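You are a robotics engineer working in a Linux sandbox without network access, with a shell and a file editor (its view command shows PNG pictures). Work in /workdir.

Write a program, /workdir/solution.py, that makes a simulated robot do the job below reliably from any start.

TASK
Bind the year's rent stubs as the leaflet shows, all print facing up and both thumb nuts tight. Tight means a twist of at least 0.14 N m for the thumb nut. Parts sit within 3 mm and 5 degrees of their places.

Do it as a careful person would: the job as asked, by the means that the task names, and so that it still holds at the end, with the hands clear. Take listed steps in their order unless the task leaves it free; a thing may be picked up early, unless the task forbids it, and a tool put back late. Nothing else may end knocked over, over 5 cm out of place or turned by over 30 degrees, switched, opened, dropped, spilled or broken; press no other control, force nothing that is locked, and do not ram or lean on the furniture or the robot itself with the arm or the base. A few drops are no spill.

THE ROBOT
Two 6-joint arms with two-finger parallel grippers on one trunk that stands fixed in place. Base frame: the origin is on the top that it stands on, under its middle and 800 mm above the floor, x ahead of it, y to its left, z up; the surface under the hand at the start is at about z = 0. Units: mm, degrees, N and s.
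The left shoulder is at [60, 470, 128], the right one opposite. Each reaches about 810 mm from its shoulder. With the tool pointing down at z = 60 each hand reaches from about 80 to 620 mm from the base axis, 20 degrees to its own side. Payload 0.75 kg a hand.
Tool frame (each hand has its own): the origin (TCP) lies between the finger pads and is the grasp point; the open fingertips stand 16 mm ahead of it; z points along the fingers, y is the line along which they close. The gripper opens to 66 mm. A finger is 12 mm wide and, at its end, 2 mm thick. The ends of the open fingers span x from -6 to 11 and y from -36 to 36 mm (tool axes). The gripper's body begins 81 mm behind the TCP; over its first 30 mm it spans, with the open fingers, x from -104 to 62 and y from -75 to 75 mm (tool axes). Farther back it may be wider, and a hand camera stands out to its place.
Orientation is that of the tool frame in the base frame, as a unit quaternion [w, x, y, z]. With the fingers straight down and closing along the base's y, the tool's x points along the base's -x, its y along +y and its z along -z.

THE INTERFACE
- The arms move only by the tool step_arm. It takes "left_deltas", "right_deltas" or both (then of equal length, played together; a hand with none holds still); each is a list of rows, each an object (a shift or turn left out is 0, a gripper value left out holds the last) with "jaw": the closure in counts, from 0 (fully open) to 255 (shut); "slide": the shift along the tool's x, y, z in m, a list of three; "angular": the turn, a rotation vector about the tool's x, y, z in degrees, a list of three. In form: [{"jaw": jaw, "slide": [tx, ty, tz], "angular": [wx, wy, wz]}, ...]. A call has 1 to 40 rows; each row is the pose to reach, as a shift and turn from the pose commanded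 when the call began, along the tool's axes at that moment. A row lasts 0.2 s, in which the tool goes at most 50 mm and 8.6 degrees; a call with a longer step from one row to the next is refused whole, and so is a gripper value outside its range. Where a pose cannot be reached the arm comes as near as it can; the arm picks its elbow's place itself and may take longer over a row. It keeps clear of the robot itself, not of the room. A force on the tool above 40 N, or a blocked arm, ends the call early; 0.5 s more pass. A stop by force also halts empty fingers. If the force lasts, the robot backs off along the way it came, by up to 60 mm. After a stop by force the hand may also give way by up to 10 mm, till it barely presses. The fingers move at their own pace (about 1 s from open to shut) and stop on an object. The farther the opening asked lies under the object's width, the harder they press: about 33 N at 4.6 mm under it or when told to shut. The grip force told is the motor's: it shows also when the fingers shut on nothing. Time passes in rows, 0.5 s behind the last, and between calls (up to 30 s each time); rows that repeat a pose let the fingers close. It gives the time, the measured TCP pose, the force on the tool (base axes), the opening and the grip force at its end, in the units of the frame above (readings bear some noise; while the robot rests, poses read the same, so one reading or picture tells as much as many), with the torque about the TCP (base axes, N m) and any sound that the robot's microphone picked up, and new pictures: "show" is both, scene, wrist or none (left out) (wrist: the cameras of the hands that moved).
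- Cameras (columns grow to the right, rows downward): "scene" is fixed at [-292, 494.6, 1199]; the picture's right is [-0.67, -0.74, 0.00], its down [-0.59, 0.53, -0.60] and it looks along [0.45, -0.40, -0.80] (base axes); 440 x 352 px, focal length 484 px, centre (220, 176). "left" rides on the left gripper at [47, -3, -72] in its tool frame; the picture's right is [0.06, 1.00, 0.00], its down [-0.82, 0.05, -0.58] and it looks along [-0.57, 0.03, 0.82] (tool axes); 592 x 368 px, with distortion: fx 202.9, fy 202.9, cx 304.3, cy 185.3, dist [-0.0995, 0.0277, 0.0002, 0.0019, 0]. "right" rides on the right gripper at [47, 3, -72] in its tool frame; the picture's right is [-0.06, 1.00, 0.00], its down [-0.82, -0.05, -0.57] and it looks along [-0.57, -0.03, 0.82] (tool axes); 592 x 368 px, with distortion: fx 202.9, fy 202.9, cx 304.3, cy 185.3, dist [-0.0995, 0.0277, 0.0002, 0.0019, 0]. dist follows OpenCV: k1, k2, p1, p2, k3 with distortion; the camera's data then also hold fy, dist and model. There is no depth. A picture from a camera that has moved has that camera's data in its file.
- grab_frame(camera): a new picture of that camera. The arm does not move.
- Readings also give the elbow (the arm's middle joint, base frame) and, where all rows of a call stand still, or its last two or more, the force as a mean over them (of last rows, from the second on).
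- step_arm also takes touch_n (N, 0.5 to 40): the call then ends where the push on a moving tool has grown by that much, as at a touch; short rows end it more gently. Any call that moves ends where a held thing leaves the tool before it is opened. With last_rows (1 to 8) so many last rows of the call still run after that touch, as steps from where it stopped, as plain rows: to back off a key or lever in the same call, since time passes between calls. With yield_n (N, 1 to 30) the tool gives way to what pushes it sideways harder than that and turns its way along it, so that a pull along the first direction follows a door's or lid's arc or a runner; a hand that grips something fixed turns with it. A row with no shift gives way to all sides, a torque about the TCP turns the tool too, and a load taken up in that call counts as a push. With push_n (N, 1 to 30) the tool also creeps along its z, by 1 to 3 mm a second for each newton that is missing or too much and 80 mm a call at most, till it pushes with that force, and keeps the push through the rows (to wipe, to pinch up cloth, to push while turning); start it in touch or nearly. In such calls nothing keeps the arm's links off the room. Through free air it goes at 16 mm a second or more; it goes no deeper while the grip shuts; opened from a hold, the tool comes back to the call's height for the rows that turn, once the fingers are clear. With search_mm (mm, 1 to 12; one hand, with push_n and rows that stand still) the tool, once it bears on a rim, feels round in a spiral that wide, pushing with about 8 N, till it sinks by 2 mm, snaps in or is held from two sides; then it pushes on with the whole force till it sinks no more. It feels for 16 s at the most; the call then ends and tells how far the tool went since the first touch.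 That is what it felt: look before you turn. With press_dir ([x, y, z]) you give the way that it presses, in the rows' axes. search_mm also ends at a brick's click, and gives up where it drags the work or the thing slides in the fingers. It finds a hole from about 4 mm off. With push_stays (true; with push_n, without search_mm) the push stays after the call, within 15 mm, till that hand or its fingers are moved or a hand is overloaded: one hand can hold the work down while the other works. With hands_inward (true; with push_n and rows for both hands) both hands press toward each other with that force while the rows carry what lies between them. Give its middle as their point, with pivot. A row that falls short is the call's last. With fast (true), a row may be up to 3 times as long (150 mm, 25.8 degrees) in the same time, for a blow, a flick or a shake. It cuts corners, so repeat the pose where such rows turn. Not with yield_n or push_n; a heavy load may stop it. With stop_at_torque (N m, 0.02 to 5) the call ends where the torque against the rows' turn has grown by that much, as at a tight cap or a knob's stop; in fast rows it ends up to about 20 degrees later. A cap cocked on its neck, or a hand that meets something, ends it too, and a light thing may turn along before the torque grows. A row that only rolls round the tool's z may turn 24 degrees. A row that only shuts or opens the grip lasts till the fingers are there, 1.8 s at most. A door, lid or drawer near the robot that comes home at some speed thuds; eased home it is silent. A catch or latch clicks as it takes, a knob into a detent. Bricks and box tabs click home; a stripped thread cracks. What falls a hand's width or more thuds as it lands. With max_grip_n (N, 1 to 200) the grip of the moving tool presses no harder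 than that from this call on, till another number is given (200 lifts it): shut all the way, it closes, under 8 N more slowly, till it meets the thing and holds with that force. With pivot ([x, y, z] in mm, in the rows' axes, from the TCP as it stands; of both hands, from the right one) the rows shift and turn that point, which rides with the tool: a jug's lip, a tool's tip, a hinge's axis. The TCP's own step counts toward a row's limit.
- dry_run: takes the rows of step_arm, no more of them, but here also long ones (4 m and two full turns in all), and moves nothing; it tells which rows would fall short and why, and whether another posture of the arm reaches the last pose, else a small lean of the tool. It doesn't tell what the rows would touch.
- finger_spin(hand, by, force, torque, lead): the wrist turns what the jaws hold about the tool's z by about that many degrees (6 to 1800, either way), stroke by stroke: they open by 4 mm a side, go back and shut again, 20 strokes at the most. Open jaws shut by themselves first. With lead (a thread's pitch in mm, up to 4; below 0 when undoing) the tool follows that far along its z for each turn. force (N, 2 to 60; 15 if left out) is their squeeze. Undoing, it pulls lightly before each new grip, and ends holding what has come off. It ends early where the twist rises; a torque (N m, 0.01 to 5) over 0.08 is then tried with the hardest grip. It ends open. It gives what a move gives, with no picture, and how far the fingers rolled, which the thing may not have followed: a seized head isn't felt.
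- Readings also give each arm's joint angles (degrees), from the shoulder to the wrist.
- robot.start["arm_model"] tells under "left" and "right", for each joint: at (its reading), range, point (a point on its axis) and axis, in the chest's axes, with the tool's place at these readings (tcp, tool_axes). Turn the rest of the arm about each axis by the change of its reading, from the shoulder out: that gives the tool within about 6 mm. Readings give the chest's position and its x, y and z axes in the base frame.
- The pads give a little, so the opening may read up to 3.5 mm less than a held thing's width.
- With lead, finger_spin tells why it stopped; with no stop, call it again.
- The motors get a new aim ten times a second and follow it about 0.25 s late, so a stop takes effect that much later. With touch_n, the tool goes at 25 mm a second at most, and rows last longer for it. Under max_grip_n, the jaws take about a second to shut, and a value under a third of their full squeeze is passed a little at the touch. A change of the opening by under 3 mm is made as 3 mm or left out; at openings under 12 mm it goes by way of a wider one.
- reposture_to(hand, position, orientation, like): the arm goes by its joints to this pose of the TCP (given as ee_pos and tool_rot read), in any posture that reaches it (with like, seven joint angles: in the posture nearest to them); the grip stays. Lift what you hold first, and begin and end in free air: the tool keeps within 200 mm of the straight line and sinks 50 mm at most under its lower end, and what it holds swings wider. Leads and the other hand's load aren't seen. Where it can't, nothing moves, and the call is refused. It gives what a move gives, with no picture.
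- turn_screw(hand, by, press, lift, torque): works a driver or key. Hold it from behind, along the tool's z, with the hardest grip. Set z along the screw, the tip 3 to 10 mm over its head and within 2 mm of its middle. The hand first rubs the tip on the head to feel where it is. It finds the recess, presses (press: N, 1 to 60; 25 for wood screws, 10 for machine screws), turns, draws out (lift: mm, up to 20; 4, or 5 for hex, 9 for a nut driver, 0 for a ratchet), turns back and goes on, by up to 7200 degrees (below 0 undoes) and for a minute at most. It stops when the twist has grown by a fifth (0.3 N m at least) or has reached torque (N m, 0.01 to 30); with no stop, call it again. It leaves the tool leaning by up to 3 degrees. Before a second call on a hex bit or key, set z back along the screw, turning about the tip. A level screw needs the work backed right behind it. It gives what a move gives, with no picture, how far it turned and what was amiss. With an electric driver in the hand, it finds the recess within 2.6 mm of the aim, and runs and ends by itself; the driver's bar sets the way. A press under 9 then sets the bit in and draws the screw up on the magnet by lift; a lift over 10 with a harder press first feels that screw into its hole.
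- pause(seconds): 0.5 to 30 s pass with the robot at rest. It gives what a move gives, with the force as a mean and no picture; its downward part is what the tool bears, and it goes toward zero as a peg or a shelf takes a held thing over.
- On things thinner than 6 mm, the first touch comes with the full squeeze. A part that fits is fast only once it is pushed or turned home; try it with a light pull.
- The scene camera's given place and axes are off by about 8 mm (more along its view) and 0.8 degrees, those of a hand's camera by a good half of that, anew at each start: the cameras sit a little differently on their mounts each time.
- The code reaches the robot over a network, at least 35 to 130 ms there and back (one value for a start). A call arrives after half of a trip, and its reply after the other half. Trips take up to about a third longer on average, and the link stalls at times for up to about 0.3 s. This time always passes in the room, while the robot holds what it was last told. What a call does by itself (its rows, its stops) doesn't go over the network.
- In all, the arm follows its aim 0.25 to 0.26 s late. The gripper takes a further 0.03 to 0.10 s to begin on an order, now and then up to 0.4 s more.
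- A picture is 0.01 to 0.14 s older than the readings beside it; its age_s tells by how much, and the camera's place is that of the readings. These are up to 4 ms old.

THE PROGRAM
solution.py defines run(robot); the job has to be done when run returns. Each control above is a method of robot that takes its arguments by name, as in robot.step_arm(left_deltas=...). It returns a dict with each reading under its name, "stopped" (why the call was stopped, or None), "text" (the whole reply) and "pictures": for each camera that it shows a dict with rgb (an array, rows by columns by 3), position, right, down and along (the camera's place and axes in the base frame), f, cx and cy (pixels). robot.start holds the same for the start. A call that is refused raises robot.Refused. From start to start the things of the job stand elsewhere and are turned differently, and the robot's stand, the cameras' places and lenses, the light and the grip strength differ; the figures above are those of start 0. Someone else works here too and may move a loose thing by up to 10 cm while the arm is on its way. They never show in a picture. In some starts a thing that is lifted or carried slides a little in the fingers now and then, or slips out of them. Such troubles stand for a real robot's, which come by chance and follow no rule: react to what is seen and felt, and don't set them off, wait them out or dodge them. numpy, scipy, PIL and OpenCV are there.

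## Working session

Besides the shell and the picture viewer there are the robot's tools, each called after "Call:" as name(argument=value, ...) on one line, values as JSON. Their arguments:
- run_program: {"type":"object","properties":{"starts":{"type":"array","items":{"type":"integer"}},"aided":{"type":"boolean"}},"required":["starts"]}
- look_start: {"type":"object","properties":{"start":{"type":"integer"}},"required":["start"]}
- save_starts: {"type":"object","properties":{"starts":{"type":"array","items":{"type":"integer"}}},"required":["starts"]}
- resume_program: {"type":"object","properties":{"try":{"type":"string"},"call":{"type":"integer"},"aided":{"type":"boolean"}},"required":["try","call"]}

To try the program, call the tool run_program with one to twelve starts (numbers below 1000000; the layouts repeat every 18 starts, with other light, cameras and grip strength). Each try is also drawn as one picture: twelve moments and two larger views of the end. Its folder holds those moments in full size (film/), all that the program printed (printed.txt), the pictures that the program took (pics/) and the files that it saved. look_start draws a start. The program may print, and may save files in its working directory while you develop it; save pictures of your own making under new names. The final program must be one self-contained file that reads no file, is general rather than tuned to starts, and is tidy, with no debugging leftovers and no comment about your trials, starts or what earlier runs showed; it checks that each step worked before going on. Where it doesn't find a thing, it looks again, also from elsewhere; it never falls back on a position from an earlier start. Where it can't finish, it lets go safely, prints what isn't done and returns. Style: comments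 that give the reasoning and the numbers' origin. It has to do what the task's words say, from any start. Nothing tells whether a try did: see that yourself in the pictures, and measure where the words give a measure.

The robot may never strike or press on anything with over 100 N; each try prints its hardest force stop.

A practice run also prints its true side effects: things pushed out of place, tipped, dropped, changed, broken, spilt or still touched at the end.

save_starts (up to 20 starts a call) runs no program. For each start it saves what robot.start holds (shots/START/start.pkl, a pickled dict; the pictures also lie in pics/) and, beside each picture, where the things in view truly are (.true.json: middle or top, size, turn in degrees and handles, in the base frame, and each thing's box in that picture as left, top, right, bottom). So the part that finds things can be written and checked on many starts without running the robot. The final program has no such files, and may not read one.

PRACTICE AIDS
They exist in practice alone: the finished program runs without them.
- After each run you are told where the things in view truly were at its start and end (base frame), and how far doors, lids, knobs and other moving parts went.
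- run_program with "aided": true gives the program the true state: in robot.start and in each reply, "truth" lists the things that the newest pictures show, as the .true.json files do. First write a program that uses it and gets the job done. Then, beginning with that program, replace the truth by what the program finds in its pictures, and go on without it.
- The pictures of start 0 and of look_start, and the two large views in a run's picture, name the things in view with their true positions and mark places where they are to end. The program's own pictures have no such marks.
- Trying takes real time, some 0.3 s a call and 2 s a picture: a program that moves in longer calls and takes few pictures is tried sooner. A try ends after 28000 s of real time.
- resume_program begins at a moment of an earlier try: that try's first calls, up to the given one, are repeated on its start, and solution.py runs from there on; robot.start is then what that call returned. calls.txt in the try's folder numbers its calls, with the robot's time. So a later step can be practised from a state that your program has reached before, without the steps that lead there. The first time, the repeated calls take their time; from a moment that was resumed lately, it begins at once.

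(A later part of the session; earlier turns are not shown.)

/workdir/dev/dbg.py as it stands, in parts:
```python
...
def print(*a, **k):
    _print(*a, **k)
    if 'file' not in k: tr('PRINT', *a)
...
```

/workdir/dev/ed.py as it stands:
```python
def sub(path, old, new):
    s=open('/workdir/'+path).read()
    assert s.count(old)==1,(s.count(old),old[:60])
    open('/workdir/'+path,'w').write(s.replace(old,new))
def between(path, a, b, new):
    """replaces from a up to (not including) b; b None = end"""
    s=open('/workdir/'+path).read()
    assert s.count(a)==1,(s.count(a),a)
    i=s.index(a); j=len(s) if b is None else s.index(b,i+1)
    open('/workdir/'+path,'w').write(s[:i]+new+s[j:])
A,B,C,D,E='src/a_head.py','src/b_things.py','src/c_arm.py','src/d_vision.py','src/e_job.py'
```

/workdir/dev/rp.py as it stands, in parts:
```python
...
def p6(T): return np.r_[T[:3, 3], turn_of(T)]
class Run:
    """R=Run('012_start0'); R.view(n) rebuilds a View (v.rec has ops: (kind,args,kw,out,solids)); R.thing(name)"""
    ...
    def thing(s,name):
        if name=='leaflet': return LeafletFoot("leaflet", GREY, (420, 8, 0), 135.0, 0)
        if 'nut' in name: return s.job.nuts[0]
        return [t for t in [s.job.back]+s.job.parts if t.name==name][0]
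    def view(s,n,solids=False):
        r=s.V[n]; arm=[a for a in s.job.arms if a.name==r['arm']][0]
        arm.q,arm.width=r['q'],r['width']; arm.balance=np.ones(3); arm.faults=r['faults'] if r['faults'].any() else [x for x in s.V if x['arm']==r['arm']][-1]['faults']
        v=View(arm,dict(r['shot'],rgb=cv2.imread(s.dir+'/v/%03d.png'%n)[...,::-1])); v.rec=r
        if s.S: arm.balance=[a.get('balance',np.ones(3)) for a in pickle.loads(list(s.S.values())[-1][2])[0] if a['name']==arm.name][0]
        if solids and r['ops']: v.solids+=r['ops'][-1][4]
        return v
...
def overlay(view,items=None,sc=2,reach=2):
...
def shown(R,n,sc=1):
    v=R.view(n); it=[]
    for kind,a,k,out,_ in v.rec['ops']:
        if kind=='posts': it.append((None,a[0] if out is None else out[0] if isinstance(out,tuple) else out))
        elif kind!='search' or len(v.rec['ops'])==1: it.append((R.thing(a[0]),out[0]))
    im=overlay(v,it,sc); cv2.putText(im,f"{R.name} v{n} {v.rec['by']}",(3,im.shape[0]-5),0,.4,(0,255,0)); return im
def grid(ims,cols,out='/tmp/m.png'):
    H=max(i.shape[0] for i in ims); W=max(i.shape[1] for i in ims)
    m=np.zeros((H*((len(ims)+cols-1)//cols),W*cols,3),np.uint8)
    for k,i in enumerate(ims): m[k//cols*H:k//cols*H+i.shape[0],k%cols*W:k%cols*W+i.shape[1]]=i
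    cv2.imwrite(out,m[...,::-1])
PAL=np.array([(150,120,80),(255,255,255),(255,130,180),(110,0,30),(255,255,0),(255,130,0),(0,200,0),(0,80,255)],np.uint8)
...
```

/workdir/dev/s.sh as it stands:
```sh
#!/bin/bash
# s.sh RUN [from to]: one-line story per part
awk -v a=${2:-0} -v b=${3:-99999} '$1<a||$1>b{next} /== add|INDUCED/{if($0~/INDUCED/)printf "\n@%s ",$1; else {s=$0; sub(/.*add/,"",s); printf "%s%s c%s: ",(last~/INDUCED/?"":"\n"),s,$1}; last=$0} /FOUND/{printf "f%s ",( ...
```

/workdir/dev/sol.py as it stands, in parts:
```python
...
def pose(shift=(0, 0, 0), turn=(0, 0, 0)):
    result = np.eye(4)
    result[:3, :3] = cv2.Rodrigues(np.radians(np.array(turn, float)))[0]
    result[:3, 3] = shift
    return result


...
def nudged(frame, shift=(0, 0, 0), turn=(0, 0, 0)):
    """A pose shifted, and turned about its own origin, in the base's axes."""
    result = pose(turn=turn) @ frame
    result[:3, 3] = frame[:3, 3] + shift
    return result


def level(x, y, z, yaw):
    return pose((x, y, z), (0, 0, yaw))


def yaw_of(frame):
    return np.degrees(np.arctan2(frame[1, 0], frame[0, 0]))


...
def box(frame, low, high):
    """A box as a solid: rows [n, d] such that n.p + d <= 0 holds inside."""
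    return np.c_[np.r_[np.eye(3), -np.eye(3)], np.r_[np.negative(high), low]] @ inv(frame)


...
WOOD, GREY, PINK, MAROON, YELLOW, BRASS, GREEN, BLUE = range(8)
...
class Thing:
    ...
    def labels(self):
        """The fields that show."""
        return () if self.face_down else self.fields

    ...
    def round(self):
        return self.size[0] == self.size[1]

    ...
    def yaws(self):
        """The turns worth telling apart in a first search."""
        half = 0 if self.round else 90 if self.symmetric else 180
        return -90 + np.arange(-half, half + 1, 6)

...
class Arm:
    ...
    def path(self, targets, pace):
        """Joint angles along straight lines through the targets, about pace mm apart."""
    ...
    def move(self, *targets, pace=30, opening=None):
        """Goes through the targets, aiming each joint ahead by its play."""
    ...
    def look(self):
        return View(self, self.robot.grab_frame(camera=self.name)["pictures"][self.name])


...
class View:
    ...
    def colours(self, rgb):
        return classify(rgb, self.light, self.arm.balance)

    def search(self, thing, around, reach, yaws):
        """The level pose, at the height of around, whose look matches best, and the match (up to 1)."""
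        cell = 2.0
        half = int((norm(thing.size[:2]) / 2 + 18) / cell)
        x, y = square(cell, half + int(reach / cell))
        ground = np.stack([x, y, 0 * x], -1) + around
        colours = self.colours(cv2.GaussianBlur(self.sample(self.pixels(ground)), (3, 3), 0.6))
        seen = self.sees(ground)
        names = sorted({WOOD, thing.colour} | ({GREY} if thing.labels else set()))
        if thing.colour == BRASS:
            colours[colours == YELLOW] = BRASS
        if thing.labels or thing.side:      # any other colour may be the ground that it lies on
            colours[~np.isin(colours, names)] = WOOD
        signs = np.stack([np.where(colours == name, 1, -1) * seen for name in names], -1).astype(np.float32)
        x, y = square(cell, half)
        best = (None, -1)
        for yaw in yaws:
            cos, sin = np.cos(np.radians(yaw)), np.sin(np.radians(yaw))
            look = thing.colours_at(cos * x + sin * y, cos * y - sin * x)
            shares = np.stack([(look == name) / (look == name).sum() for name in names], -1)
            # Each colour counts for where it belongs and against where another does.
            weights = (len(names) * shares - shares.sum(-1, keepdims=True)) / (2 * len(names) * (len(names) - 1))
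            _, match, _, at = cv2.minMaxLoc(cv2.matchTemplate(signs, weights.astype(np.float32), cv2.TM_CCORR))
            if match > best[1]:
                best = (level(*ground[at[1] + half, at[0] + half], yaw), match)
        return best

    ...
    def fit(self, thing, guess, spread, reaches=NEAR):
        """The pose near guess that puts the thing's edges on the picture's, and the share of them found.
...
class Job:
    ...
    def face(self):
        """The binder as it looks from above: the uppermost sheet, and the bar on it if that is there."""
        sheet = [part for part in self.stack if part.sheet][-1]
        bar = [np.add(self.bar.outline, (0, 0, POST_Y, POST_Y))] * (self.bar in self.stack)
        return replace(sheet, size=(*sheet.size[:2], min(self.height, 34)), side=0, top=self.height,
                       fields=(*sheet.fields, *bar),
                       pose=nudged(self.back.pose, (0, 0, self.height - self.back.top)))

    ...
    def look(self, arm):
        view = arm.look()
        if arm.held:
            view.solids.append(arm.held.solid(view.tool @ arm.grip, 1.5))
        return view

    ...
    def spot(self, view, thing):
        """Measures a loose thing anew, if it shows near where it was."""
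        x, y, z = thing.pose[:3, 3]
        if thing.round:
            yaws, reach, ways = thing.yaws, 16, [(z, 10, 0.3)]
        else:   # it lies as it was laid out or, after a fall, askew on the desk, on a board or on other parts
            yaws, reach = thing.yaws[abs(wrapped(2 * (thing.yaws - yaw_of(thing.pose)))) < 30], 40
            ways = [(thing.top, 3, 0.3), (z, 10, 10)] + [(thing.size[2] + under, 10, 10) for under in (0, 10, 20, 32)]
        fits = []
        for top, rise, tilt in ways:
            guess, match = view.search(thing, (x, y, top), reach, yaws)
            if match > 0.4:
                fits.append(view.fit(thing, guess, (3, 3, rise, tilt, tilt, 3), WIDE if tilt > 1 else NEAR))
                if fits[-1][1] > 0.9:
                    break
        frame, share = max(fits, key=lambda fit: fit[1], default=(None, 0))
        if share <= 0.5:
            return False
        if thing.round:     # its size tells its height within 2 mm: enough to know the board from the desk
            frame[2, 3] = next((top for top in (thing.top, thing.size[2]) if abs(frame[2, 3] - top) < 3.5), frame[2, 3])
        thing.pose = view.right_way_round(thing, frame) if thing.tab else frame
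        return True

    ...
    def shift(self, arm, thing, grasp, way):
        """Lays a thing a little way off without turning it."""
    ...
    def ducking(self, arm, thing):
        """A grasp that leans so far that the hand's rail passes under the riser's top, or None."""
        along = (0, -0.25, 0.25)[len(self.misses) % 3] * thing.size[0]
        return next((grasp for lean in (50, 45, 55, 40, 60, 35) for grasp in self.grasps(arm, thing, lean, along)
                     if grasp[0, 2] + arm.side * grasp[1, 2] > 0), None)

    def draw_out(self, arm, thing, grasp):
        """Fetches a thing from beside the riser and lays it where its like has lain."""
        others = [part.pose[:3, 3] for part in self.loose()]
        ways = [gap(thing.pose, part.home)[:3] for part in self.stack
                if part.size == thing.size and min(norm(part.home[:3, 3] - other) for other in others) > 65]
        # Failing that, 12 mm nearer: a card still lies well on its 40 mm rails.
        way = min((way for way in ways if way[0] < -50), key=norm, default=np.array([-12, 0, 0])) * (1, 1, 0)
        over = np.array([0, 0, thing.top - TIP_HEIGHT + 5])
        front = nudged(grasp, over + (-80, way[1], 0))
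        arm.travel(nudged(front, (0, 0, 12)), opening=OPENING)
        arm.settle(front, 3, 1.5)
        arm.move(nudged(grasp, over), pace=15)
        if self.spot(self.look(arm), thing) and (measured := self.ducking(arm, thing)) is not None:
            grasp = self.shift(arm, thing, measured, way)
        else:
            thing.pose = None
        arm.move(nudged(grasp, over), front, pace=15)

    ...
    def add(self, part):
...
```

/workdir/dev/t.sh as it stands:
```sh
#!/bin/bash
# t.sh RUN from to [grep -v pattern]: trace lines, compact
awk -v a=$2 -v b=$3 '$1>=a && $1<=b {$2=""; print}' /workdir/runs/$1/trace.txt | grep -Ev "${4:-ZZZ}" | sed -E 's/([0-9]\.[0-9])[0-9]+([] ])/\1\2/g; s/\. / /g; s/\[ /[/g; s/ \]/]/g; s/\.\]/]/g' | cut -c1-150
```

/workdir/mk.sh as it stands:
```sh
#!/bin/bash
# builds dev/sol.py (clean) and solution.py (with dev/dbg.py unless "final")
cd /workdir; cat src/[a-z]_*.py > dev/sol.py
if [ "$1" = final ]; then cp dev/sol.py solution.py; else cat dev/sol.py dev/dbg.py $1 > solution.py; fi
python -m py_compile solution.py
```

Call:
run_program(starts=[206,208,233])

```text
start 206: the program ran to its end; ended at 1140 s after 649 calls; force stops 0; side effects: none; picture: runs/064_start206/film.png
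truly, at the start (base frame, mm): binder back middle [232.0, -29.0, 37.0], turned -159.0 degrees; stub block middle [273.0, 318.0, 14.0], turned -76.0 degrees; divider middle [426.0, -304.0, 16.0], turned -68.0 degrees; stub block middle [227.0, 166.0, 14.0], turned -76.0 degrees; divider middle [299.0, -208.0, 16.0], turned -68.0 degrees; stub block middle [307.0, 187.0, 14.0], turned -76.0 degrees; divider middle [376.0, -177.0, 16.0], turned -68.0 degrees; stub block middle [193.0, 298.0, 14.0], turned -76.0 degrees; divider middle [349.0, -334.0, 16.0], turned -68.0 degrees; binder cover middle [220.0, -235.0, 17.0], turned -68.0 degrees; clamp bar middle [112.0, 277.0, 17.0], turned -76.0 degrees; thumb nut middle [137.0, 180.0, 15.0], turned -76.0 degrees; thumb nut middle [151.0, 127.0, 15.0], turned -76.0 degrees; binder leaflet middle [547.0, 85.0, 268.0], turned -74.0 degrees; divider board middle [323.0, -269.0, 8.0], turned -68.0 degrees; leaflet riser middle [529.0, 80.0, 68.0], turned -74.0 degrees
truly, at the end (base frame, mm): binder back middle [198.0, -43.0, 37.0], turned -73.0 degrees; stub block middle [197.0, -43.0, 12.0], turned -73.0 degrees; divider middle [199.0, -47.0, 18.0], turned -74.0 degrees; stub block middle [198.0, -43.0, 24.0], turned -73.0 degrees; divider middle [199.0, -47.0, 30.0], turned -73.0 degrees; stub block middle [198.0, -42.0, 37.0], turned -74.0 degrees; divider middle [199.0, -47.0, 43.0], turned -73.0 degrees; stub block middle [197.0, -43.0, 49.0], turned -73.0 degrees; divider middle [198.0, -47.0, 56.0], turned -73.0 degrees; binder cover middle [198.0, -43.0, 58.0], turned -73.0 degrees; clamp bar middle [184.0, -32.0, 61.0], turned -65.0 degrees; thumb nut middle [137.0, 180.0, 15.0], turned -76.0 degrees;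 thumb nut middle [151.0, 127.0, 15.0], turned -76.0 degrees; stub board middle [210.0, 230.0, 8.0], turned -76.0 degrees; divider board middle [321.0, -270.0, 8.0], turned -69.0 degrees; punch waste drawer middle [384.0, 504.0, 12.0], slid to 0.0 (shut 0.0, open 120.0)
truly, parts that move: postage label printer print button slides from 0 (shut) to 2 (open) mm: -0 at the start, -0 to -0 on the way, -0 at the end; punch waste drawer slides from 0 (shut) to 120 (open) mm: 0 at the start, 0 to 0 on the way, 0 at the end
Stopped: the clamp bar couldn't be picked up. Not done: clamp bar, right thumb nut, left thumb nut, tightening the thumb nuts.
cpu 55

start 208: the program ran to its end; ended at 1756 s after 1067 calls; force stops 6, the hardest at 53 N; side effects: none; picture: runs/064_start208/film.png
truly, at the start (base frame, mm): binder back middle [333.0, -50.0, 37.0], turned -88.0 degrees; stub block middle [352.0, 281.0, 14.0], turned -83.0 degrees; divider middle [431.0, -364.0, 16.0], turned -84.0 degrees; stub block middle [285.0, 136.0, 14.0], turned -83.0 degrees; divider middle [335.0, -237.0, 16.0], turned -84.0 degrees; stub block middle [368.0, 146.0, 14.0], turned -83.0 degrees; divider middle [417.0, -229.0, 16.0], turned -84.0 degrees; stub block middle [269.0, 271.0, 14.0], turned -83.0 degrees; divider middle [348.0, -373.0, 16.0], turned -84.0 degrees; binder cover middle [252.0, -241.0, 17.0], turned -84.0 degrees; clamp bar middle [187.0, 261.0, 17.0], turned -83.0 degrees; thumb nut middle [225.0, 173.0, 15.0], turned -113.0 degrees; thumb nut middle [205.0, 107.0, 15.0], turned -83.0 degrees; binder leaflet middle [616.0, 19.0, 268.0], turned -85.0 degrees; stub board middle [278.0, 202.0, 8.0], turned -83.0 degrees; leaflet riser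 middle [597.0, 18.0, 68.0], turned -85.0 degrees
truly, at the end (base frame, mm): binder back middle [203.0, -45.0, 37.0], turned -92.0 degrees; stub block middle [204.0, -44.0, 11.0], turned -92.0 degrees; stub block middle [203.0, -44.0, 24.0], turned -92.0 degrees; stub block middle [203.0, -43.0, 36.0], turned -92.0 degrees; stub block middle [203.0, -44.0, 49.0], turned -92.0 degrees; divider middle [204.0, -48.0, 55.0], turned -92.0 degrees; binder cover middle [204.0, -44.0, 57.0], turned -92.0 degrees; clamp bar middle [219.0, -44.0, 61.0], turned -92.0 degrees; thumb nut middle [219.0, -5.0, 70.0], turned 123.0 degrees; thumb nut middle [217.0, -85.0, 70.0], turned -142.0 degrees; divider board middle [341.0, -302.0, 8.0], turned -84.0 degrees; stub board middle [318.0, 183.0, 8.0], turned -82.0 degrees; top left bench drawer middle [178.0, 298.0, -148.0], slid to 0.0 (shut 0.0, open 450.0); punch waste drawer middle [506.0, 445.0, 12.0], slid to 0.0 (shut 0.0, open 120.0); receipt pad middle [323.0, -612.0, 3.0], turned -80.0 degrees; postage label printer print button middle [614.0, -373.0, 97.0], slid to -0.0 (shut 0.0, open 2.0)
truly, parts that move: punch lever turns from 0 (shut) to 60 (open) degrees: -0 at the start, -0 to -0 on the way, -0 at the end; postage label printer print button slides from 0 (shut) to 2 (open) mm: -0 at the start, -0 to -0 on the way, -0 at the end; punch waste drawer slides from 0 (shut) to 120 (open) mm: 0 at the start, 0 to 0 on the way, 0 at the end; top left bench drawer slides from 0 (shut) to 450 (open) mm: 0 at the start, 0 to 0 on the way, 0 at the end
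The stubs are bound and both thumb nuts are tight.
cpu 69

start 233: the program ran to its end; ended at 1471 s after 854 calls; force stops 0; side effects: none; picture: runs/064_start233/film.png
truly, at the start (base frame, mm): binder back middle [279.0, 20.0, 37.0], turned -160.0 degrees; stub block middle [362.0, 331.0, 14.0], turned -88.0 degrees; divider middle [399.0, -296.0, 16.0], turned -82.0 degrees; stub block middle [285.0, 191.0, 14.0], turned -88.0 degrees; divider middle [298.0, -173.0, 16.0], turned -82.0 degrees; stub block middle [368.0, 195.0, 14.0], turned -88.0 degrees; divider middle [380.0, -162.0, 16.0], turned -82.0 degrees; stub block middle [280.0, 327.0, 14.0], turned -88.0 degrees; divider middle [317.0, -308.0, 16.0], turned -82.0 degrees; binder cover middle [215.0, -181.0, 17.0], turned -82.0 degrees; clamp bar middle [197.0, 324.0, 17.0], turned -88.0 degrees; thumb nut middle [226.0, 226.0, 15.0], turned 172.0 degrees; thumb nut middle [225.0, 163.0, 15.0], turned -99.0 degrees; stub board middle [283.0, 257.0, 8.0], turned -88.0 degrees; binder leaflet middle [583.0, 18.0, 268.0], turned -87.0 degrees; divider board middle [307.0, -238.0, 8.0], turned -82.0 degrees
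truly, at the end (base frame, mm): binder back middle [205.0, 2.0, 37.0], turned -87.0 degrees; stub block middle [204.0, 2.0, 11.0], turned -87.0 degrees; divider middle [205.0, -3.0, 17.0], turned -87.0 degrees; stub block middle [205.0, 1.0, 24.0], turned -87.0 degrees; divider middle [205.0, -3.0, 30.0], turned -87.0 degrees; stub block middle [205.0, 2.0, 36.0], turned -87.0 degrees; divider middle [206.0, -3.0, 42.0], turned -87.0 degrees; stub block middle [206.0, 1.0, 49.0], turned -87.0 degrees; divider middle [205.0, -2.0, 55.0], turned -87.0 degrees; binder cover middle [205.0, 2.0, 57.0], turned -87.0 degrees; clamp bar middle [219.0, 3.0, 60.0], turned -87.0 degrees; thumb nut middle [218.0, 42.0, 69.0], turned -22.0 degrees; thumb nut middle [222.0, -38.0, 70.0], turned -170.0 degrees; stub board middle [283.0, 257.0, 8.0], turned -88.0 degrees; divider board middle [311.0, -237.0, 8.0], turned -82.0 degrees; top left bench drawer middle [191.0, 361.0, -148.0], slid to 0.0 (shut 0.0, open 450.0)
truly, parts that move: postage label printer print button slides from 0 (shut) to 2 (open) mm: -0 at the start, -0 to -0 on the way, -0 at the end; top left bench drawer slides from 0 (shut) to 450 (open) mm: 0 at the start, 0 to 0 on the way, 0 at the end; punch waste drawer slides from 0 (shut) to 120 (open) mm: 0 at the start, 0 to 0 on the way, 0 at the end
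The stubs are bound and both thumb nuts are tight.
cpu 63
```

```bash
cd /workdir; for s in 206 208 233; do echo "-- $s"; dev/s.sh 064_start$s; done
```

```text
-- 206
fetch si si 
 ['pink stub block'] c67: c sh c thr83 IN1 
 ['pink divider'] c102: c 
@112 IN0 IN0 f c thr143 IN1  ['yellow stub block'] c163: c 
@172 IN0 IN0 f c thr202 IN1  ['yellow divider'] c221: c thr229 m IN1 
 ['green stub block'] c251: draw sh c thr273 IN1 
 ['green divider'] c289: c thr297 IN1 
 ['blue stub block'] c312: c thr320 IN1 
 ['blue divider'] c338: c 
@347 IN0 IN0 f c thr376 IN1  ['cover'] c393: c 
@402 rub p0 IN0 p0 p0 IN0 f c sh c sh c thr465 m IN1  ['clamp bar'] c485: f c 
@504 IN0 IN0 f s0 f s0 f s0 f s0 f s0 f s0 f s0 f 
-- 208
fetch si si 
 ['pink stub block'] c69: c sh c thr87 m IN1 
 ['pink divider'] c117: c 
@126 IN0 IN0 f c0 push c sh c thr179 IN1  ['yellow stub block'] c197: c 
@206 IN0 IN0 f c thr233 IN1  ['yellow divider'] c250: c thr259 m IN1 
 ['green stub block'] c285: c thr293 IN1 
 ['green divider'] c308: c thr316 IN1 
 ['blue stub block'] c331: c thr339 IN1 
 ['blue divider'] c353: c 
@362 IN0 IN0 f c thr387 IN1  ['cover'] c399: c 
@408 IN0 IN0 f c thr435 DROP f c thr455 IN1  ['clamp bar'] c467: f c 
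@480 IN0 IN0 f draw FORCE sh draw FORCE sh FORCE FORCE draw sh draw FORCE s0 FORCE f c thr575 m m back IN0 IN0 f s0 f s0 f s0 f s0 f c thr732 DROP f c thr751 m IN1  ['right thumb nut'] c776: f c 
@791 IN0 IN0 f ru c thr821 IN1  ['left thumb nut'] c833: f ru c thr847 IN1 
-- 233
fetch si si 
 ['pink stub block'] c68: c sh c thr85 IN1 
 ['pink divider'] c105: c 
@115 IN0 IN0 f c thr142 IN1  ['yellow stub block'] c163: c 
@173 IN0 IN0 f c thr198 IN1  ['yellow divider'] c215: c thr224 IN1 
 ['green stub block'] c240: draw sh c thr262 IN1 
 ['green divider'] c279: c thr287 IN1 
 ['blue stub block'] c300: c thr308 IN1 
 ['blue divider'] c323: c 
@332 IN0 IN0 f c0 push c sh c thr384 rub IN1  ['cover'] c414: c 
@423 IN0 IN0 f c0 push c sh c thr474 IN1  ['clamp bar'] c488: f c 
@501 IN0 IN0 f s0 f c thr550 IN1  ['right thumb nut'] c565: f c 
@578 IN0 IN0 f ru c thr607 IN1  ['left thumb nut'] c622: f ru c thr636 IN1 
```

```bash
cd /workdir; dev/t.sh 064_start206 504 640 "move|TEXT|search" | head -50; echo; dev/t.sh 064_start208 480 580 "move" | cut -c1-140 | head -70; cat > /tmp/d.py <<'E'
import sys; sys.path.insert(0,'/workdir/dev')
from rp import *
ims=[]
for run,a,b in (('064_start206',504,540),('064_start208',480,520)):
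    R=Run(run)
    ns=[n for n,x in enumerate(R.V) if a<=x['call']<=b]
    ns=ns[:1]+ns[4:9]
    ims+=[cv2.resize(shown(R,n),None,fx=.85,fy=.85,interpolation=cv2.INTER_AREA) for n in ns]
grid(ims,3)
E
python /tmp/d.py
```

```text
504  INDUCED left the tool clamp bar
508  v124 fit label z 59.4 d [4.7 0.5 0 -0 -0 -0.0] share 0.84
508  v124 fit clamp bar z 63.4 d [0 0 0 0 0 0] share 0.00
510  v125 fit label z 59.4 d [0.2 -2.7 0 -0 0 -0.0] share 0.75
510  v125 fit clamp bar z 63.4 d [0 0 0 0 -0 -0] share 0.00
510  INPLACE clamp bar 0
513  v126 fit label z 59.4 d [0.0 -1.4 0 -0 0 0.0] share 0.81
513  v126 fit clamp bar z 63.4 d [0 0 0 0 0 -0] share 0.00
515  v127 fit label z 59.4 d [3.4 -1.1 0 -0 -0.0 -0.1] share 0.76
515  v127 fit clamp bar z 63.4 d [0 0 0 0 0 0] share 0.00
515  INPLACE clamp bar 0
516  == find ['left', 'clamp bar']
518  FOUND clamp bar [186.6 -30.4 -66] up
518  == take ['left', 'clamp bar']
520  SPOT v129 clamp bar True [218.1 -65.9 17.1] yaw -72 tilt [-2 -1] share 0.55
521  == take ['right', 'clamp bar']
523  SPOT v130 clamp bar True [191.3 -23.8 36.6] yaw -73 tilt [14 3] share 0.55
525  SPOT v131 clamp bar True [180.4 -15.9 72.8] yaw -65 tilt [27 3] share 0.54
527  SPOT v132 clamp bar False [180.4 -15.9 72.8] yaw -65 tilt [27 3] share 0.46
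527  == find ['right', 'clamp bar']
539  FOUND clamp bar [188.6 -32.4 -66] up
541  SPOT v139 clamp bar True [177.7 -9.9 63.0] yaw -66 tilt [23 3] share 0.56
543  SPOT v140 clamp bar False [177.7 -9.9 63.0] yaw -66 tilt [23 3] share 0.43
543  == find ['right', 'clamp bar']
555  FOUND clamp bar [186.6 -30.4 -66] up
557  SPOT v147 clamp bar True [198.7 -28.6 5.5] yaw -73 tilt [-1 -2] share 0.52
559  SPOT v148 clamp bar True [193.6 -28.5 30.8] yaw -73 tilt [2 1] share 0.51
561  SPOT v149 clamp bar True [176.2 -6.2 61.7] yaw -66 tilt [21 5] share 0.55
563  SPOT v150 clamp bar False [176.2 -6.2 61.7] yaw -66 tilt [21 5] share 0.49
563  == find ['right', 'clamp bar']
575  FOUND clamp bar [186.6 -30.4 -66] up
577  SPOT v157 clamp bar True [172.6 1.2 57.4] yaw -66 tilt [27 12] share 0.60
579  SPOT v158 clamp bar False [172.6 1.2 57.4] yaw -66 tilt [27 12] share 0.46
579  == find ['right', 'clamp bar']
591  FOUND clamp bar [188.6 -32.4 -66] up
593  SPOT v165 clamp bar True [197.9 -28.4 5.2] yaw -73 tilt [-1 -1] share 0.51
595  SPOT v166 clamp bar True [168.5 9.5 56.4] yaw -65 tilt [10 -16] share 0.52
597  SPOT v167 clamp bar True [185.7 -31.3 57.9] yaw -65 tilt [2 -4] share 0.58
599  SPOT v168 clamp bar False [185.7 -31.3 57.9] yaw -65 tilt [2 -4] share 0.49
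599  == find ['right', 'clamp bar']
611  FOUND clamp bar [186.6 -30.4 -66] up
613  SPOT v175 clamp bar True [177.5 -9.5 63.3] yaw -66 tilt [24 5] share 0.56
615  SPOT v176 clamp bar False [177.5 -9.5 63.3] yaw -66 tilt [24 5] share 0.46
615  == find ['right', 'clamp bar']
627  FOUND clamp bar [186.6 -30.4 -66] up
629  SPOT v183 clamp bar True [198.0 -29.4 10.6] yaw -73 tilt [4 -0] share 0.54
631  SPOT v184 clamp bar False [198.0 -29.4 10.6] yaw -73 tilt [4 -0] share 0.48
631  == find ['right', 'clamp bar']

480  INDUCED left the tool clamp bar
484  v121 search cover [207.6 -37.3 -84.1] match 0.41
484  v121 fit label z 59.4 d [2.4 -1.5 0 -0 -0 -0.2] share 0.75
484  v121 fit clamp bar z 63.4 d [0 0 0 0 0 -0] share 0.00
486  v122 search cover [206.3 -40 -84.3] match 0.41
486  v122 fit label z 59.4 d [-0.5 -0.6 0 -0 0 0.1] share 0.66
486  v122 fit clamp bar z 63.4 d [4.6 -2.5 -0 -0 -0 1.1] share 0.07
486  INPLACE clamp bar 0
489  v123 search cover [206.6 -46.6 -83.6] match 0.42
489  v123 fit label z 59.4 d [-4.7 -0.9 0 -0 0 -0.3] share 0.66
489  v123 fit clamp bar z 63.4 d [3.9 -1.8 -0 -0 -0 1.2] share 0.02
491  v124 search cover [206.5 -41.1 -83.4] match 0.41
491  v124 fit label z 59.4 d [1.1 -1.7 0 -0 -0 -0.6] share 0.72
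491  v124 fit clamp bar z 63.4 d [0 0 -0 -0 0 -0] share 0.00
491  INPLACE clamp bar 0
492  == find ['left', 'clamp bar']
494  v125 search clamp bar [194.9 -54.6 -84] match 0.67
494  v125 search clamp bar [428 284 -174] match 0.64
496  v126 search clamp bar [234.9 -2.6 -84] match 0.22
496  v126 search clamp bar [442 286 -174] match 0.71
496  FOUND clamp bar [442 286 -174] up
496  == take ['left', 'clamp bar']
496  == draw_out ['left', 'clamp bar']
501  TEXT step_arm stopped in row 4 (left hand): the force on the tool passed its limit at 53 N (the readings are from after the stop); the 
502  SPOT v127 clamp bar True [447.0 279.4 18.9] yaw -174 tilt [9 -2] share 0.55
502  == shift ['left', 'clamp bar']
505  == draw_out ['left', 'clamp bar']
513  TEXT step_arm stopped in row 3 (left hand): the force on the tool passed its limit at 48 N (the readings are from after the stop); the 
514  SPOT v128 clamp bar True [459.6 281.6 8.8] yaw -172 tilt [5 -1] share 0.51
514  == shift ['left', 'clamp bar']
516  TEXT step_arm stopped in row 3 (left hand): the force on the tool passed its limit at 46 N (the readings are from after the stop); the 
517  TEXT step_arm stopped in row 3 (left hand): the force on the tool passed its limit at 49 N (the readings are from after the stop); the 
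517  == draw_out ['left', 'clamp bar']
525  SPOT v129 clamp bar True [457.5 278.1 -0.0] yaw -168 tilt [32 -9] share 0.56
525  == shift ['left', 'clamp bar']
534  shut 11.0 0.1
537  == draw_out ['left', 'clamp bar']
543  TEXT step_arm stopped in row 7 (left hand): the force on the tool passed its limit at 41 N (the readings are from after the stop); the 
544  SPOT v130 clamp bar False [445.5 278.1 -0.0] yaw -168 tilt [32 -9] share 0.44
545  TEXT step_arm stopped in row 4 (left hand): the force on the tool passed its limit at 43 N (the readings are from after the stop); the 
545  == find ['left', 'clamp bar']
549  v131 search clamp bar [198.9 -60.6 -90] match 0.66
549  v131 search clamp bar [430 270 -174] match 0.44
551  v132 search clamp bar [234.9 5.3 -84] match 0.22
551  v132 search clamp bar [472 278 -168] match 0.64
553  v133 search clamp bar [200.9 -68.6 -96] match 0.70
553  v133 search clamp bar [186 -102 -78] match 0.31
555  v134 search clamp bar [258.9 7.3 -42] match 0.22
555  v134 search clamp bar [474 272 -174] match 0.58
557  v135 search clamp bar [192.9 -62.6 -84] match 0.44
557  v135 search clamp bar [228 308 -102] match 0.27
557  FOUND clamp bar [200.9 -68.6 -96] up
558  == take ['right', 'clamp bar']
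562  SPOT v136 clamp bar True [200.8 -73.8 59.4] yaw -97 tilt [-5 9] share 0.57
564  SPOT v137 clamp bar True [201.0 -73.3 62.7] yaw -96 tilt [-5 1] share 0.54
564  CHOICE (array([-24 , 0 , 8.5, 0 , -0 , 180]), array([-0., -0., 0]))
573  shut 13.1 18.8
575  v138 fit clamp bar z 88.4 d [-0.0 0.5 0.0 0 -3.1 0.7] share 0.68
575  == thread ['right', 'clamp bar', <itertools.cycle object at 0x7f3fb8cb0480>]
577  v139 fit clamp bar z 100.3 d [-1.8 0.0 0.4 -0.1 -2.0 -0.1] share 0.70
577  v139 posts [5.4 1.0 -1.9] [0.7 0.8]
579  v140 fit clamp bar z 93.8 d [-0.9 -0.0 -0.6 0.0 -0.2 0.1] share 0.67
579  v140 fit clamp bar z 93.1 d [-0.8 0.0 -1.3 0.0 0.6 0.2] share 0.64Traceback (most recent call last):
  File "/tmp/d.py", line 8, in <module>
    ims+=[cv2.resize(shown(R,n),None,fx=.85,fy=.85,interpolation=cv2.INTER_AREA) for n in ns]
                     ~~~~~^^^^^
  File "/workdir/dev/rp.py", line 39, in shown
    elif kind!='search' or len(v.rec['ops'])==1: it.append((R.thing(a[0]),out[0]))
                                                            ~~~~~~~^^^^^^
  File "/workdir/dev/rp.py", line 15, in thing
    return [t for t in [s.job.back]+s.job.parts if t.name==name][0]
           ~~~~~~~~~~~~~~~~~~~~~~~~~~~~~~~~~~~~~~~~~~~~~~~~~~~~~^^^
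IndexError: list index out of range
```

View /tmp/m.png

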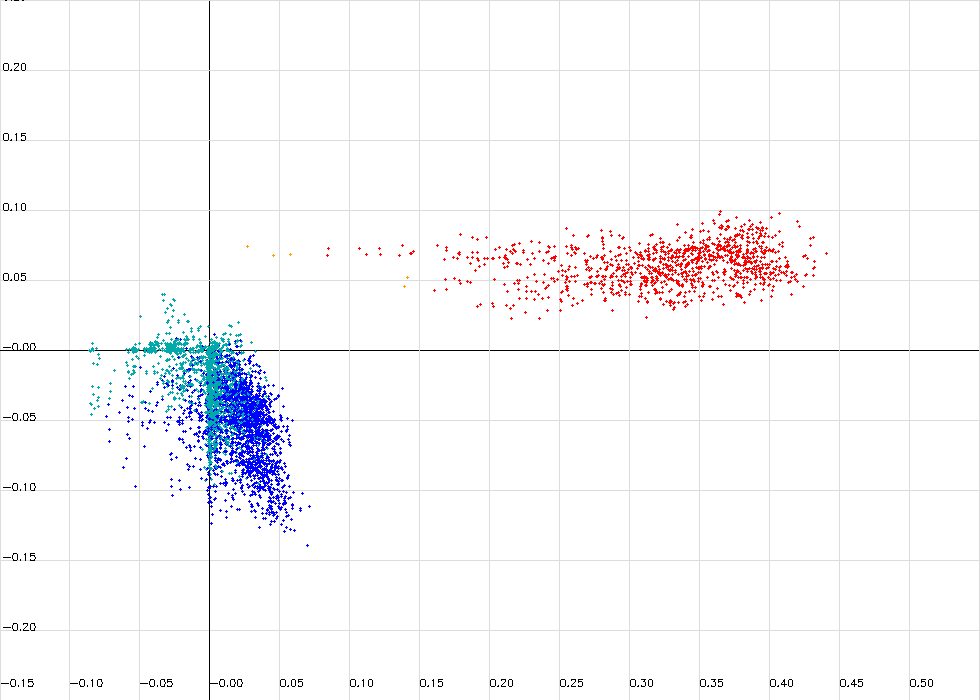

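```bash
cd /workdir && sed -i "s/elif kind!='search' or len(v.rec\['ops'\])==1: it.append/elif a[0]!='label' and (kind!='search' or len(v.rec['ops'])==1): it.append/" dev/rp.py && cat > /tmp/d.py <<'E'
import sys; sys.path.insert(0,'/workdir/dev')
from rp import *
ims=[]
for run,ns in (('064_start206',(124,128,129,139)),('064_start208',(121,126,127,137)),):
    R=Run(run)
    for n in ns:
        v=R.view(n)
        ims+= [cv2.resize(i,None,fx=.9,fy=.9,interpolation=cv2.INTER_AREA) for i in [v.rgb[:300,100:500],PAL[v.colours(v.rgb.astype(np.float32))][:300,100:500]]]
grid(ims,4)
E
python /tmp/d.py
```

```text
(no output)
```

View /tmp/m.png

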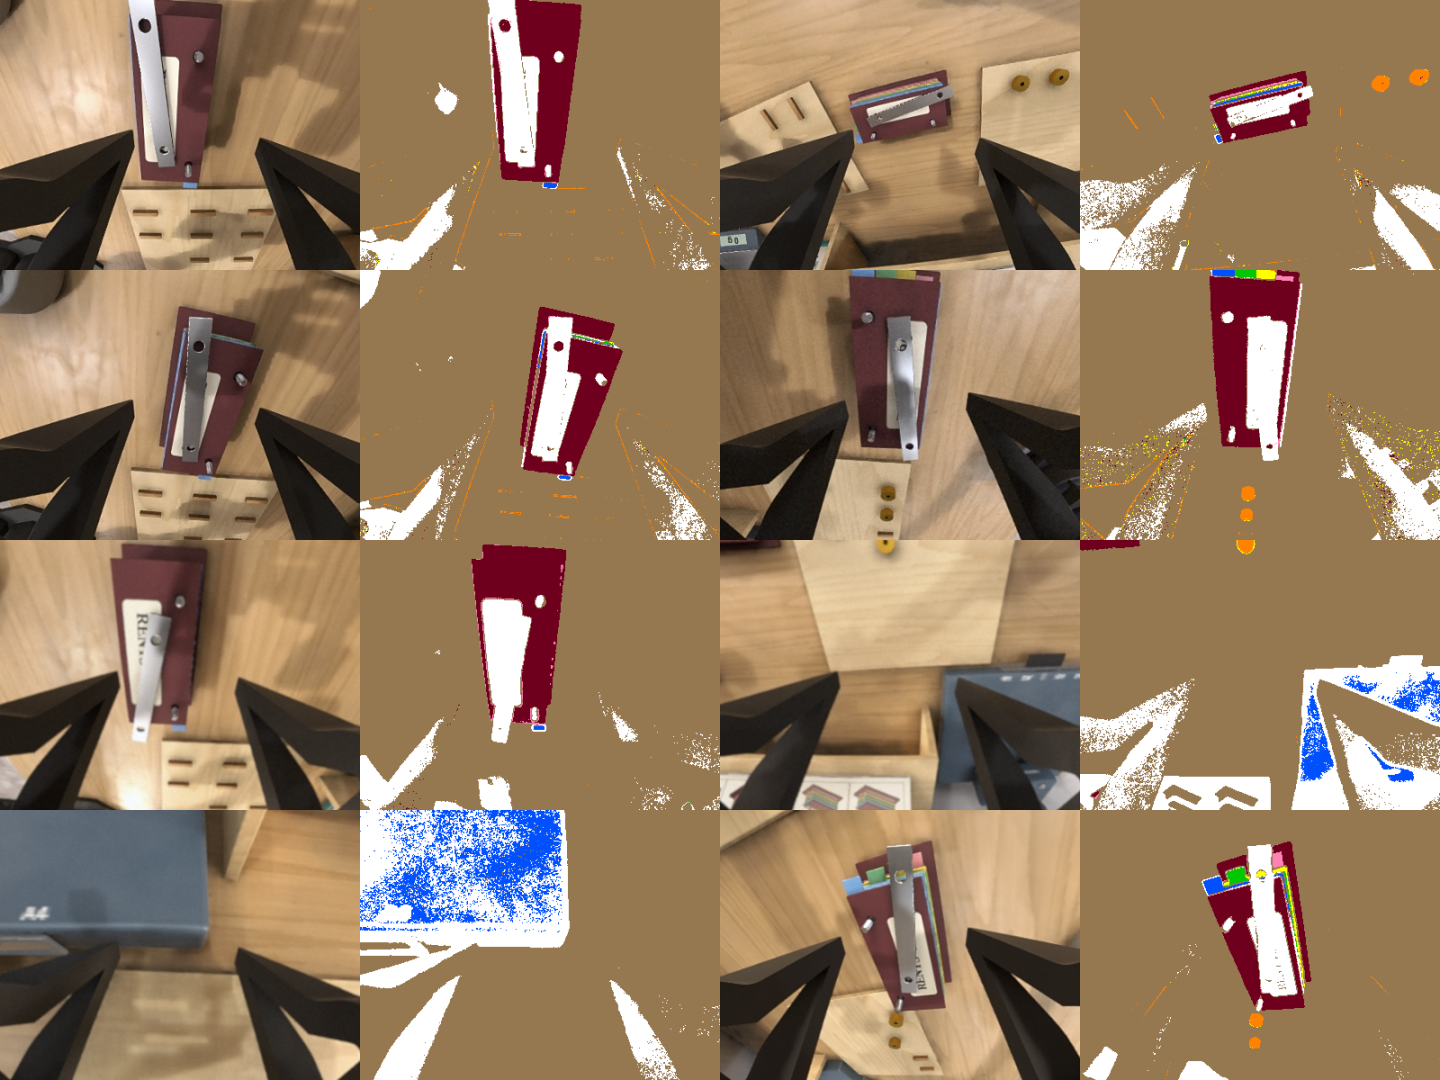

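```bash
cd /workdir && cp -r src /tmp/src_064 && ./mk.sh && cp dev/sol.py /tmp/final_063.py && cat > /tmp/sp.py <<'E'
import sys; sys.path.insert(0,'/workdir/dev')
from rp import *
ims=[]
for run in ('064_start206','064_start208','064_start233'):
    R=Run(run); job=R.job; last=None
    for n,x in enumerate(R.V):
        ops=[o for o in x['ops'] if o[0]=='search' and o[1][0]=='clamp bar']
        if not ops or not x['by'].startswith('take'): continue
        around=np.array(ops[0][1][1]); yaws=ops[0][1][3]
        if norm(around[:2]-x['back'][:2,3])>70: continue
        job.stack=[job.back]+job.parts[:9]; job.back.pose=x['back']
        start={'064_start206':(187,-31,-66),'064_start208':(201,-69,-96)}.get(run,(*around[:2],np.mean(yaws[:len(yaws)//2*2+1])))
        job.bar.pose=level(*start[:2],63.4,start[2])
        v=R.view(n); fit=v.fit; sh=[]
        def f(*a,**k): o=fit(*a,**k); sh.append((round(float(o[1]),2),round(o[0][2,3]))); return o
        v.fit=f
        ok=job.spot(v,job.bar); print(run[-3:],n,x['arm'][0],ok,p6(job.bar.pose)[:3].round(1),'yaw %.0f'%yaw_of(job.bar.pose),np.degrees(job.bar.pose[2,:2]).round(),sh)
        ims.append(overlay(v,[(job.bar,job.bar.pose)],1)[:260,200:420])
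grid(ims[:28],7)
E
cat > /tmp/e.py <<'E'
import sys; sys.path.insert(0,'/workdir/dev')
from ed import *
sub(D,'''            colours[colours == YELLOW] = BRASS
''','''            colours[colours == YELLOW] = BRASS
        if thing.colour == GREY:            # or the pale rim of a tinted machine would look like a strip of steel
            colours[np.isin(colours, (GREEN, BLUE))] = GREY
''')
sub(E,'''        fits = []
        for top, rise, tilt in ways:
            guess, match = view.search(thing, (x, y, top), reach, yaws)
            if match > 0.4:
''','''        guesses, fits = [view.search(thing, (x, y, top), reach, yaws) for top, _, _ in ways], []
        if thing is self.bar:       # its edges wouldn't show against the cover's label
            x0, x1, y0, y1 = np.add(self.face.labels[0], (-4, 4, -4, 4))
            view.solids.append(box(self.face.pose, (x0, y0, 0), (x1, y1, 6)))
        for (guess, match), (_, rise, tilt) in zip(guesses, ways):
            if match > 0.4:
''')
sub(E,'''        arm.move(nudged(grasp, over), pace=15)
        if self.spot(self.look(arm), thing) and (measured := self.ducking(arm, thing)) is not None:
            grasp = self.shift(arm, thing, measured, way)
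        else:
            thing.pose = None
''','''        arrived = arm.move(nudged(grasp, over), pace=15)
        if arrived and self.spot(self.look(arm), thing) and (measured := self.ducking(arm, thing)) is not None:
            grasp = self.shift(arm, thing, measured, way)
        else:
            self.blanks.append((thing, thing.pose))
            thing.pose = None
''')
E
python /tmp/e.py && ./mk.sh && python /tmp/sp.py
```

```text
206 129 l True [187.8 -30.7  54.8] yaw -66 [-5. -3.] [(0.29, 20), (0.68, 65), (0.44, 31), (0.7, 44), (0.0, 24), (0.87, 55)]
206 130 r True [164.1   9.4  24.2] yaw -71 [-2. -2.] [(0.0, 19), (0.4, 68), (0.0, 4), (0.0, 14), (0.57, 24), (0.48, 38)]
206 131 r False [187.  -31.   63.4] yaw -66 [0. 0.] [(0.0, 19), (0.38, 81), (0.0, 4), (0.0, 14), (0.0, 24), (0.36, 37)]
206 132 r True [187.7 -31.8  61. ] yaw -66 [2. 1.] [(0.35, 20), (0.81, 61), (0.57, 25), (0.55, 32), (0.64, 39), (0.64, 47)]
206 139 r True [187.2 -29.7  60. ] yaw -65 [-0. -1.] [(0.0, 19), (1.0, 60)]
206 140 r True [187.7 -31.5  61.3] yaw -66 [ 2. -1.] [(0.27, 20), (0.95, 61)]
206 147 r True [182.  -10.2  39.3] yaw -61 [2. 1.] [(0.0, 19), (0.44, 77), (0.0, 4), (0.0, 14), (0.41, 28), (0.58, 39)]
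206 148 r True [186.7 -30.3  60.2] yaw -65 [-2. -1.] [(0.0, 19), (1.0, 60)]
206 149 r True [176.3  -6.4  62.6] yaw -65 [21. 12.] [(0.0, 19), (0.39, 75), (0.0, 4), (0.0, 14), (0.0, 24), (0.61, 63)]
206 150 r True [186.4 -30.1  46.5] yaw -68 [-3. -4.] [(0.35, 21), (0.8, 62), (0.42, 8), (0.65, 29), (0.68, 37), (0.82, 46)]
206 157 r True [187.1 -29.2  60.4] yaw -65 [-1.  1.] [(0.0, 19), (1.0, 60)]
206 158 r True [189.5 -31.2  47.2] yaw -68 [-2. -1.] [(0.5, 19), (0.55, 65), (0.0, 4), (0.42, 17), (0.5, 30), (0.68, 47)]
206 165 r True [181.5 -10.5  39.8] yaw -61 [2. 7.] [(0.0, 19), (0.4, 74), (0.0, 4), (0.0, 14), (0.48, 25), (0.58, 40)]
206 166 r True [187.1 -30.5  60.6] yaw -65 [-2.  0.] [(0.0, 19), (1.0, 61)]
206 167 r True [184.4 -30.6  55.7] yaw -64 [ 3. -6.] [(0.42, 21), (1.0, 56)]
206 168 r True [186.6 -30.2  59.8] yaw -65 [-1.  2.] [(0.38, 19), (0.95, 60)]
206 175 r True [187.2 -29.6  59.8] yaw -65 [-0.  1.] [(0.0, 19), (1.0, 60)]
206 176 r True [187.1 -30.9  63. ] yaw -65 [ 3. -0.] [(0.3, 20), (1.0, 63)]
206 183 r True [181.5 -10.2  38.4] yaw -61 [2. 6.] [(0.0, 19), (0.38, 78), (0.0, 4), (0.0, 14), (0.52, 24), (0.54, 38)]
206 184 r True [187.2 -30.6  61.6] yaw -65 [-1.  1.] [(0.0, 19), (1.0, 62)]
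206 191 r True [181.5 -10.3  38.9] yaw -61 [1. 6.] [(0.0, 19), (0.26, 67), (0.0, 4), (0.0, 14), (0.37, 27), (0.56, 39)]
208 136 r True [201.1 -73.5  61.9] yaw -97 [-2.  0.] [(0.0, 19), (0.9, 62), (0.25, 15), (0.9, 60), (0.0, 24), (0.24, 36)]
208 137 r True [202.5 -73.1  55.5] yaw -97 [ 2. -3.] [(0.51, 19), (0.9, 61), (0.34, 17), (0.49, 35), (0.88, 51), (0.92, 56)]
208 164 r True [200.2 -71.3  60.1] yaw -95 [1. 1.] [(0.0, 19), (0.86, 60), (0.48, 12), (0.41, 33), (0.0, 24), (0.43, 43)]
208 165 r True [198.3 -83.7  65.1] yaw -94 [ 1. 22.] [(0.09, 19), (0.89, 65), (0.0, 14), (0.15, 34), (0.13, 46)]
208 172 r True [200.2 -71.3  60.9] yaw -95 [-0.  0.] [(0.0, 19), (0.83, 61), (0.65, 37), (0.0, 14), (0.0, 24), (0.36, 43)]
208 173 r True [199.8 -76.5  60.1] yaw -96 [-1. -1.] [(0.29, 20), (0.97, 60)]
208 174 r True [199.6 -79.1  60. ] yaw -96 [-2.  1.] [(0.28, 20), (0.97, 60)]
208 175 r True [200.  -79.7  60.7] yaw -96 [0. 4.] [(0.32, 20), (0.97, 61)]
208 182 r True [200.5 -69.3  61.1] yaw -95 [-0.  0.] [(0.0, 19), (0.82, 61), (0.28, 27), (0.0, 14), (0.0, 24), (0.0, 36)]
208 189 r True [200.3 -71.3  60.1] yaw -96 [-0.  0.] [(0.0, 19), (0.79, 60), (0.26, 11), (0.0, 14), (0.0, 24), (0.29, 43)]
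208 196 r True [199.  -80.6  48.8] yaw -96 [10. 13.] [(0.33, 20), (0.79, 60), (0.25, 14), (0.35, 32), (0.95, 49)]
208 197 r True [199.8 -79.7  60.2] yaw -96 [-0.  2.] [(0.32, 20), (0.97, 60)]
208 198 r True [199.7 -79.   59. ] yaw -96 [-2. -1.] [(0.35, 20), (0.97, 59)]
208 199 r True [199.7 -79.9  61.4] yaw -95 [-2.  4.] [(0.3, 20), (0.97, 61)]
233 127 l True [197.  -13.7  37.8] yaw -72 [ 1. -1.] [(0.35, 20), (0.54, 69), (0.0, 4), (0.42, 14), (0.29, 45), (0.8, 38)]
233 128 r True [197.1 -11.5  61.9] yaw -72 [1. 1.] [(0.0, 19), (0.93, 62)]
233 135 r True [198.1 -14.3  61.5] yaw -72 [-1. -0.] [(0.0, 19), (0.93, 61)]
```

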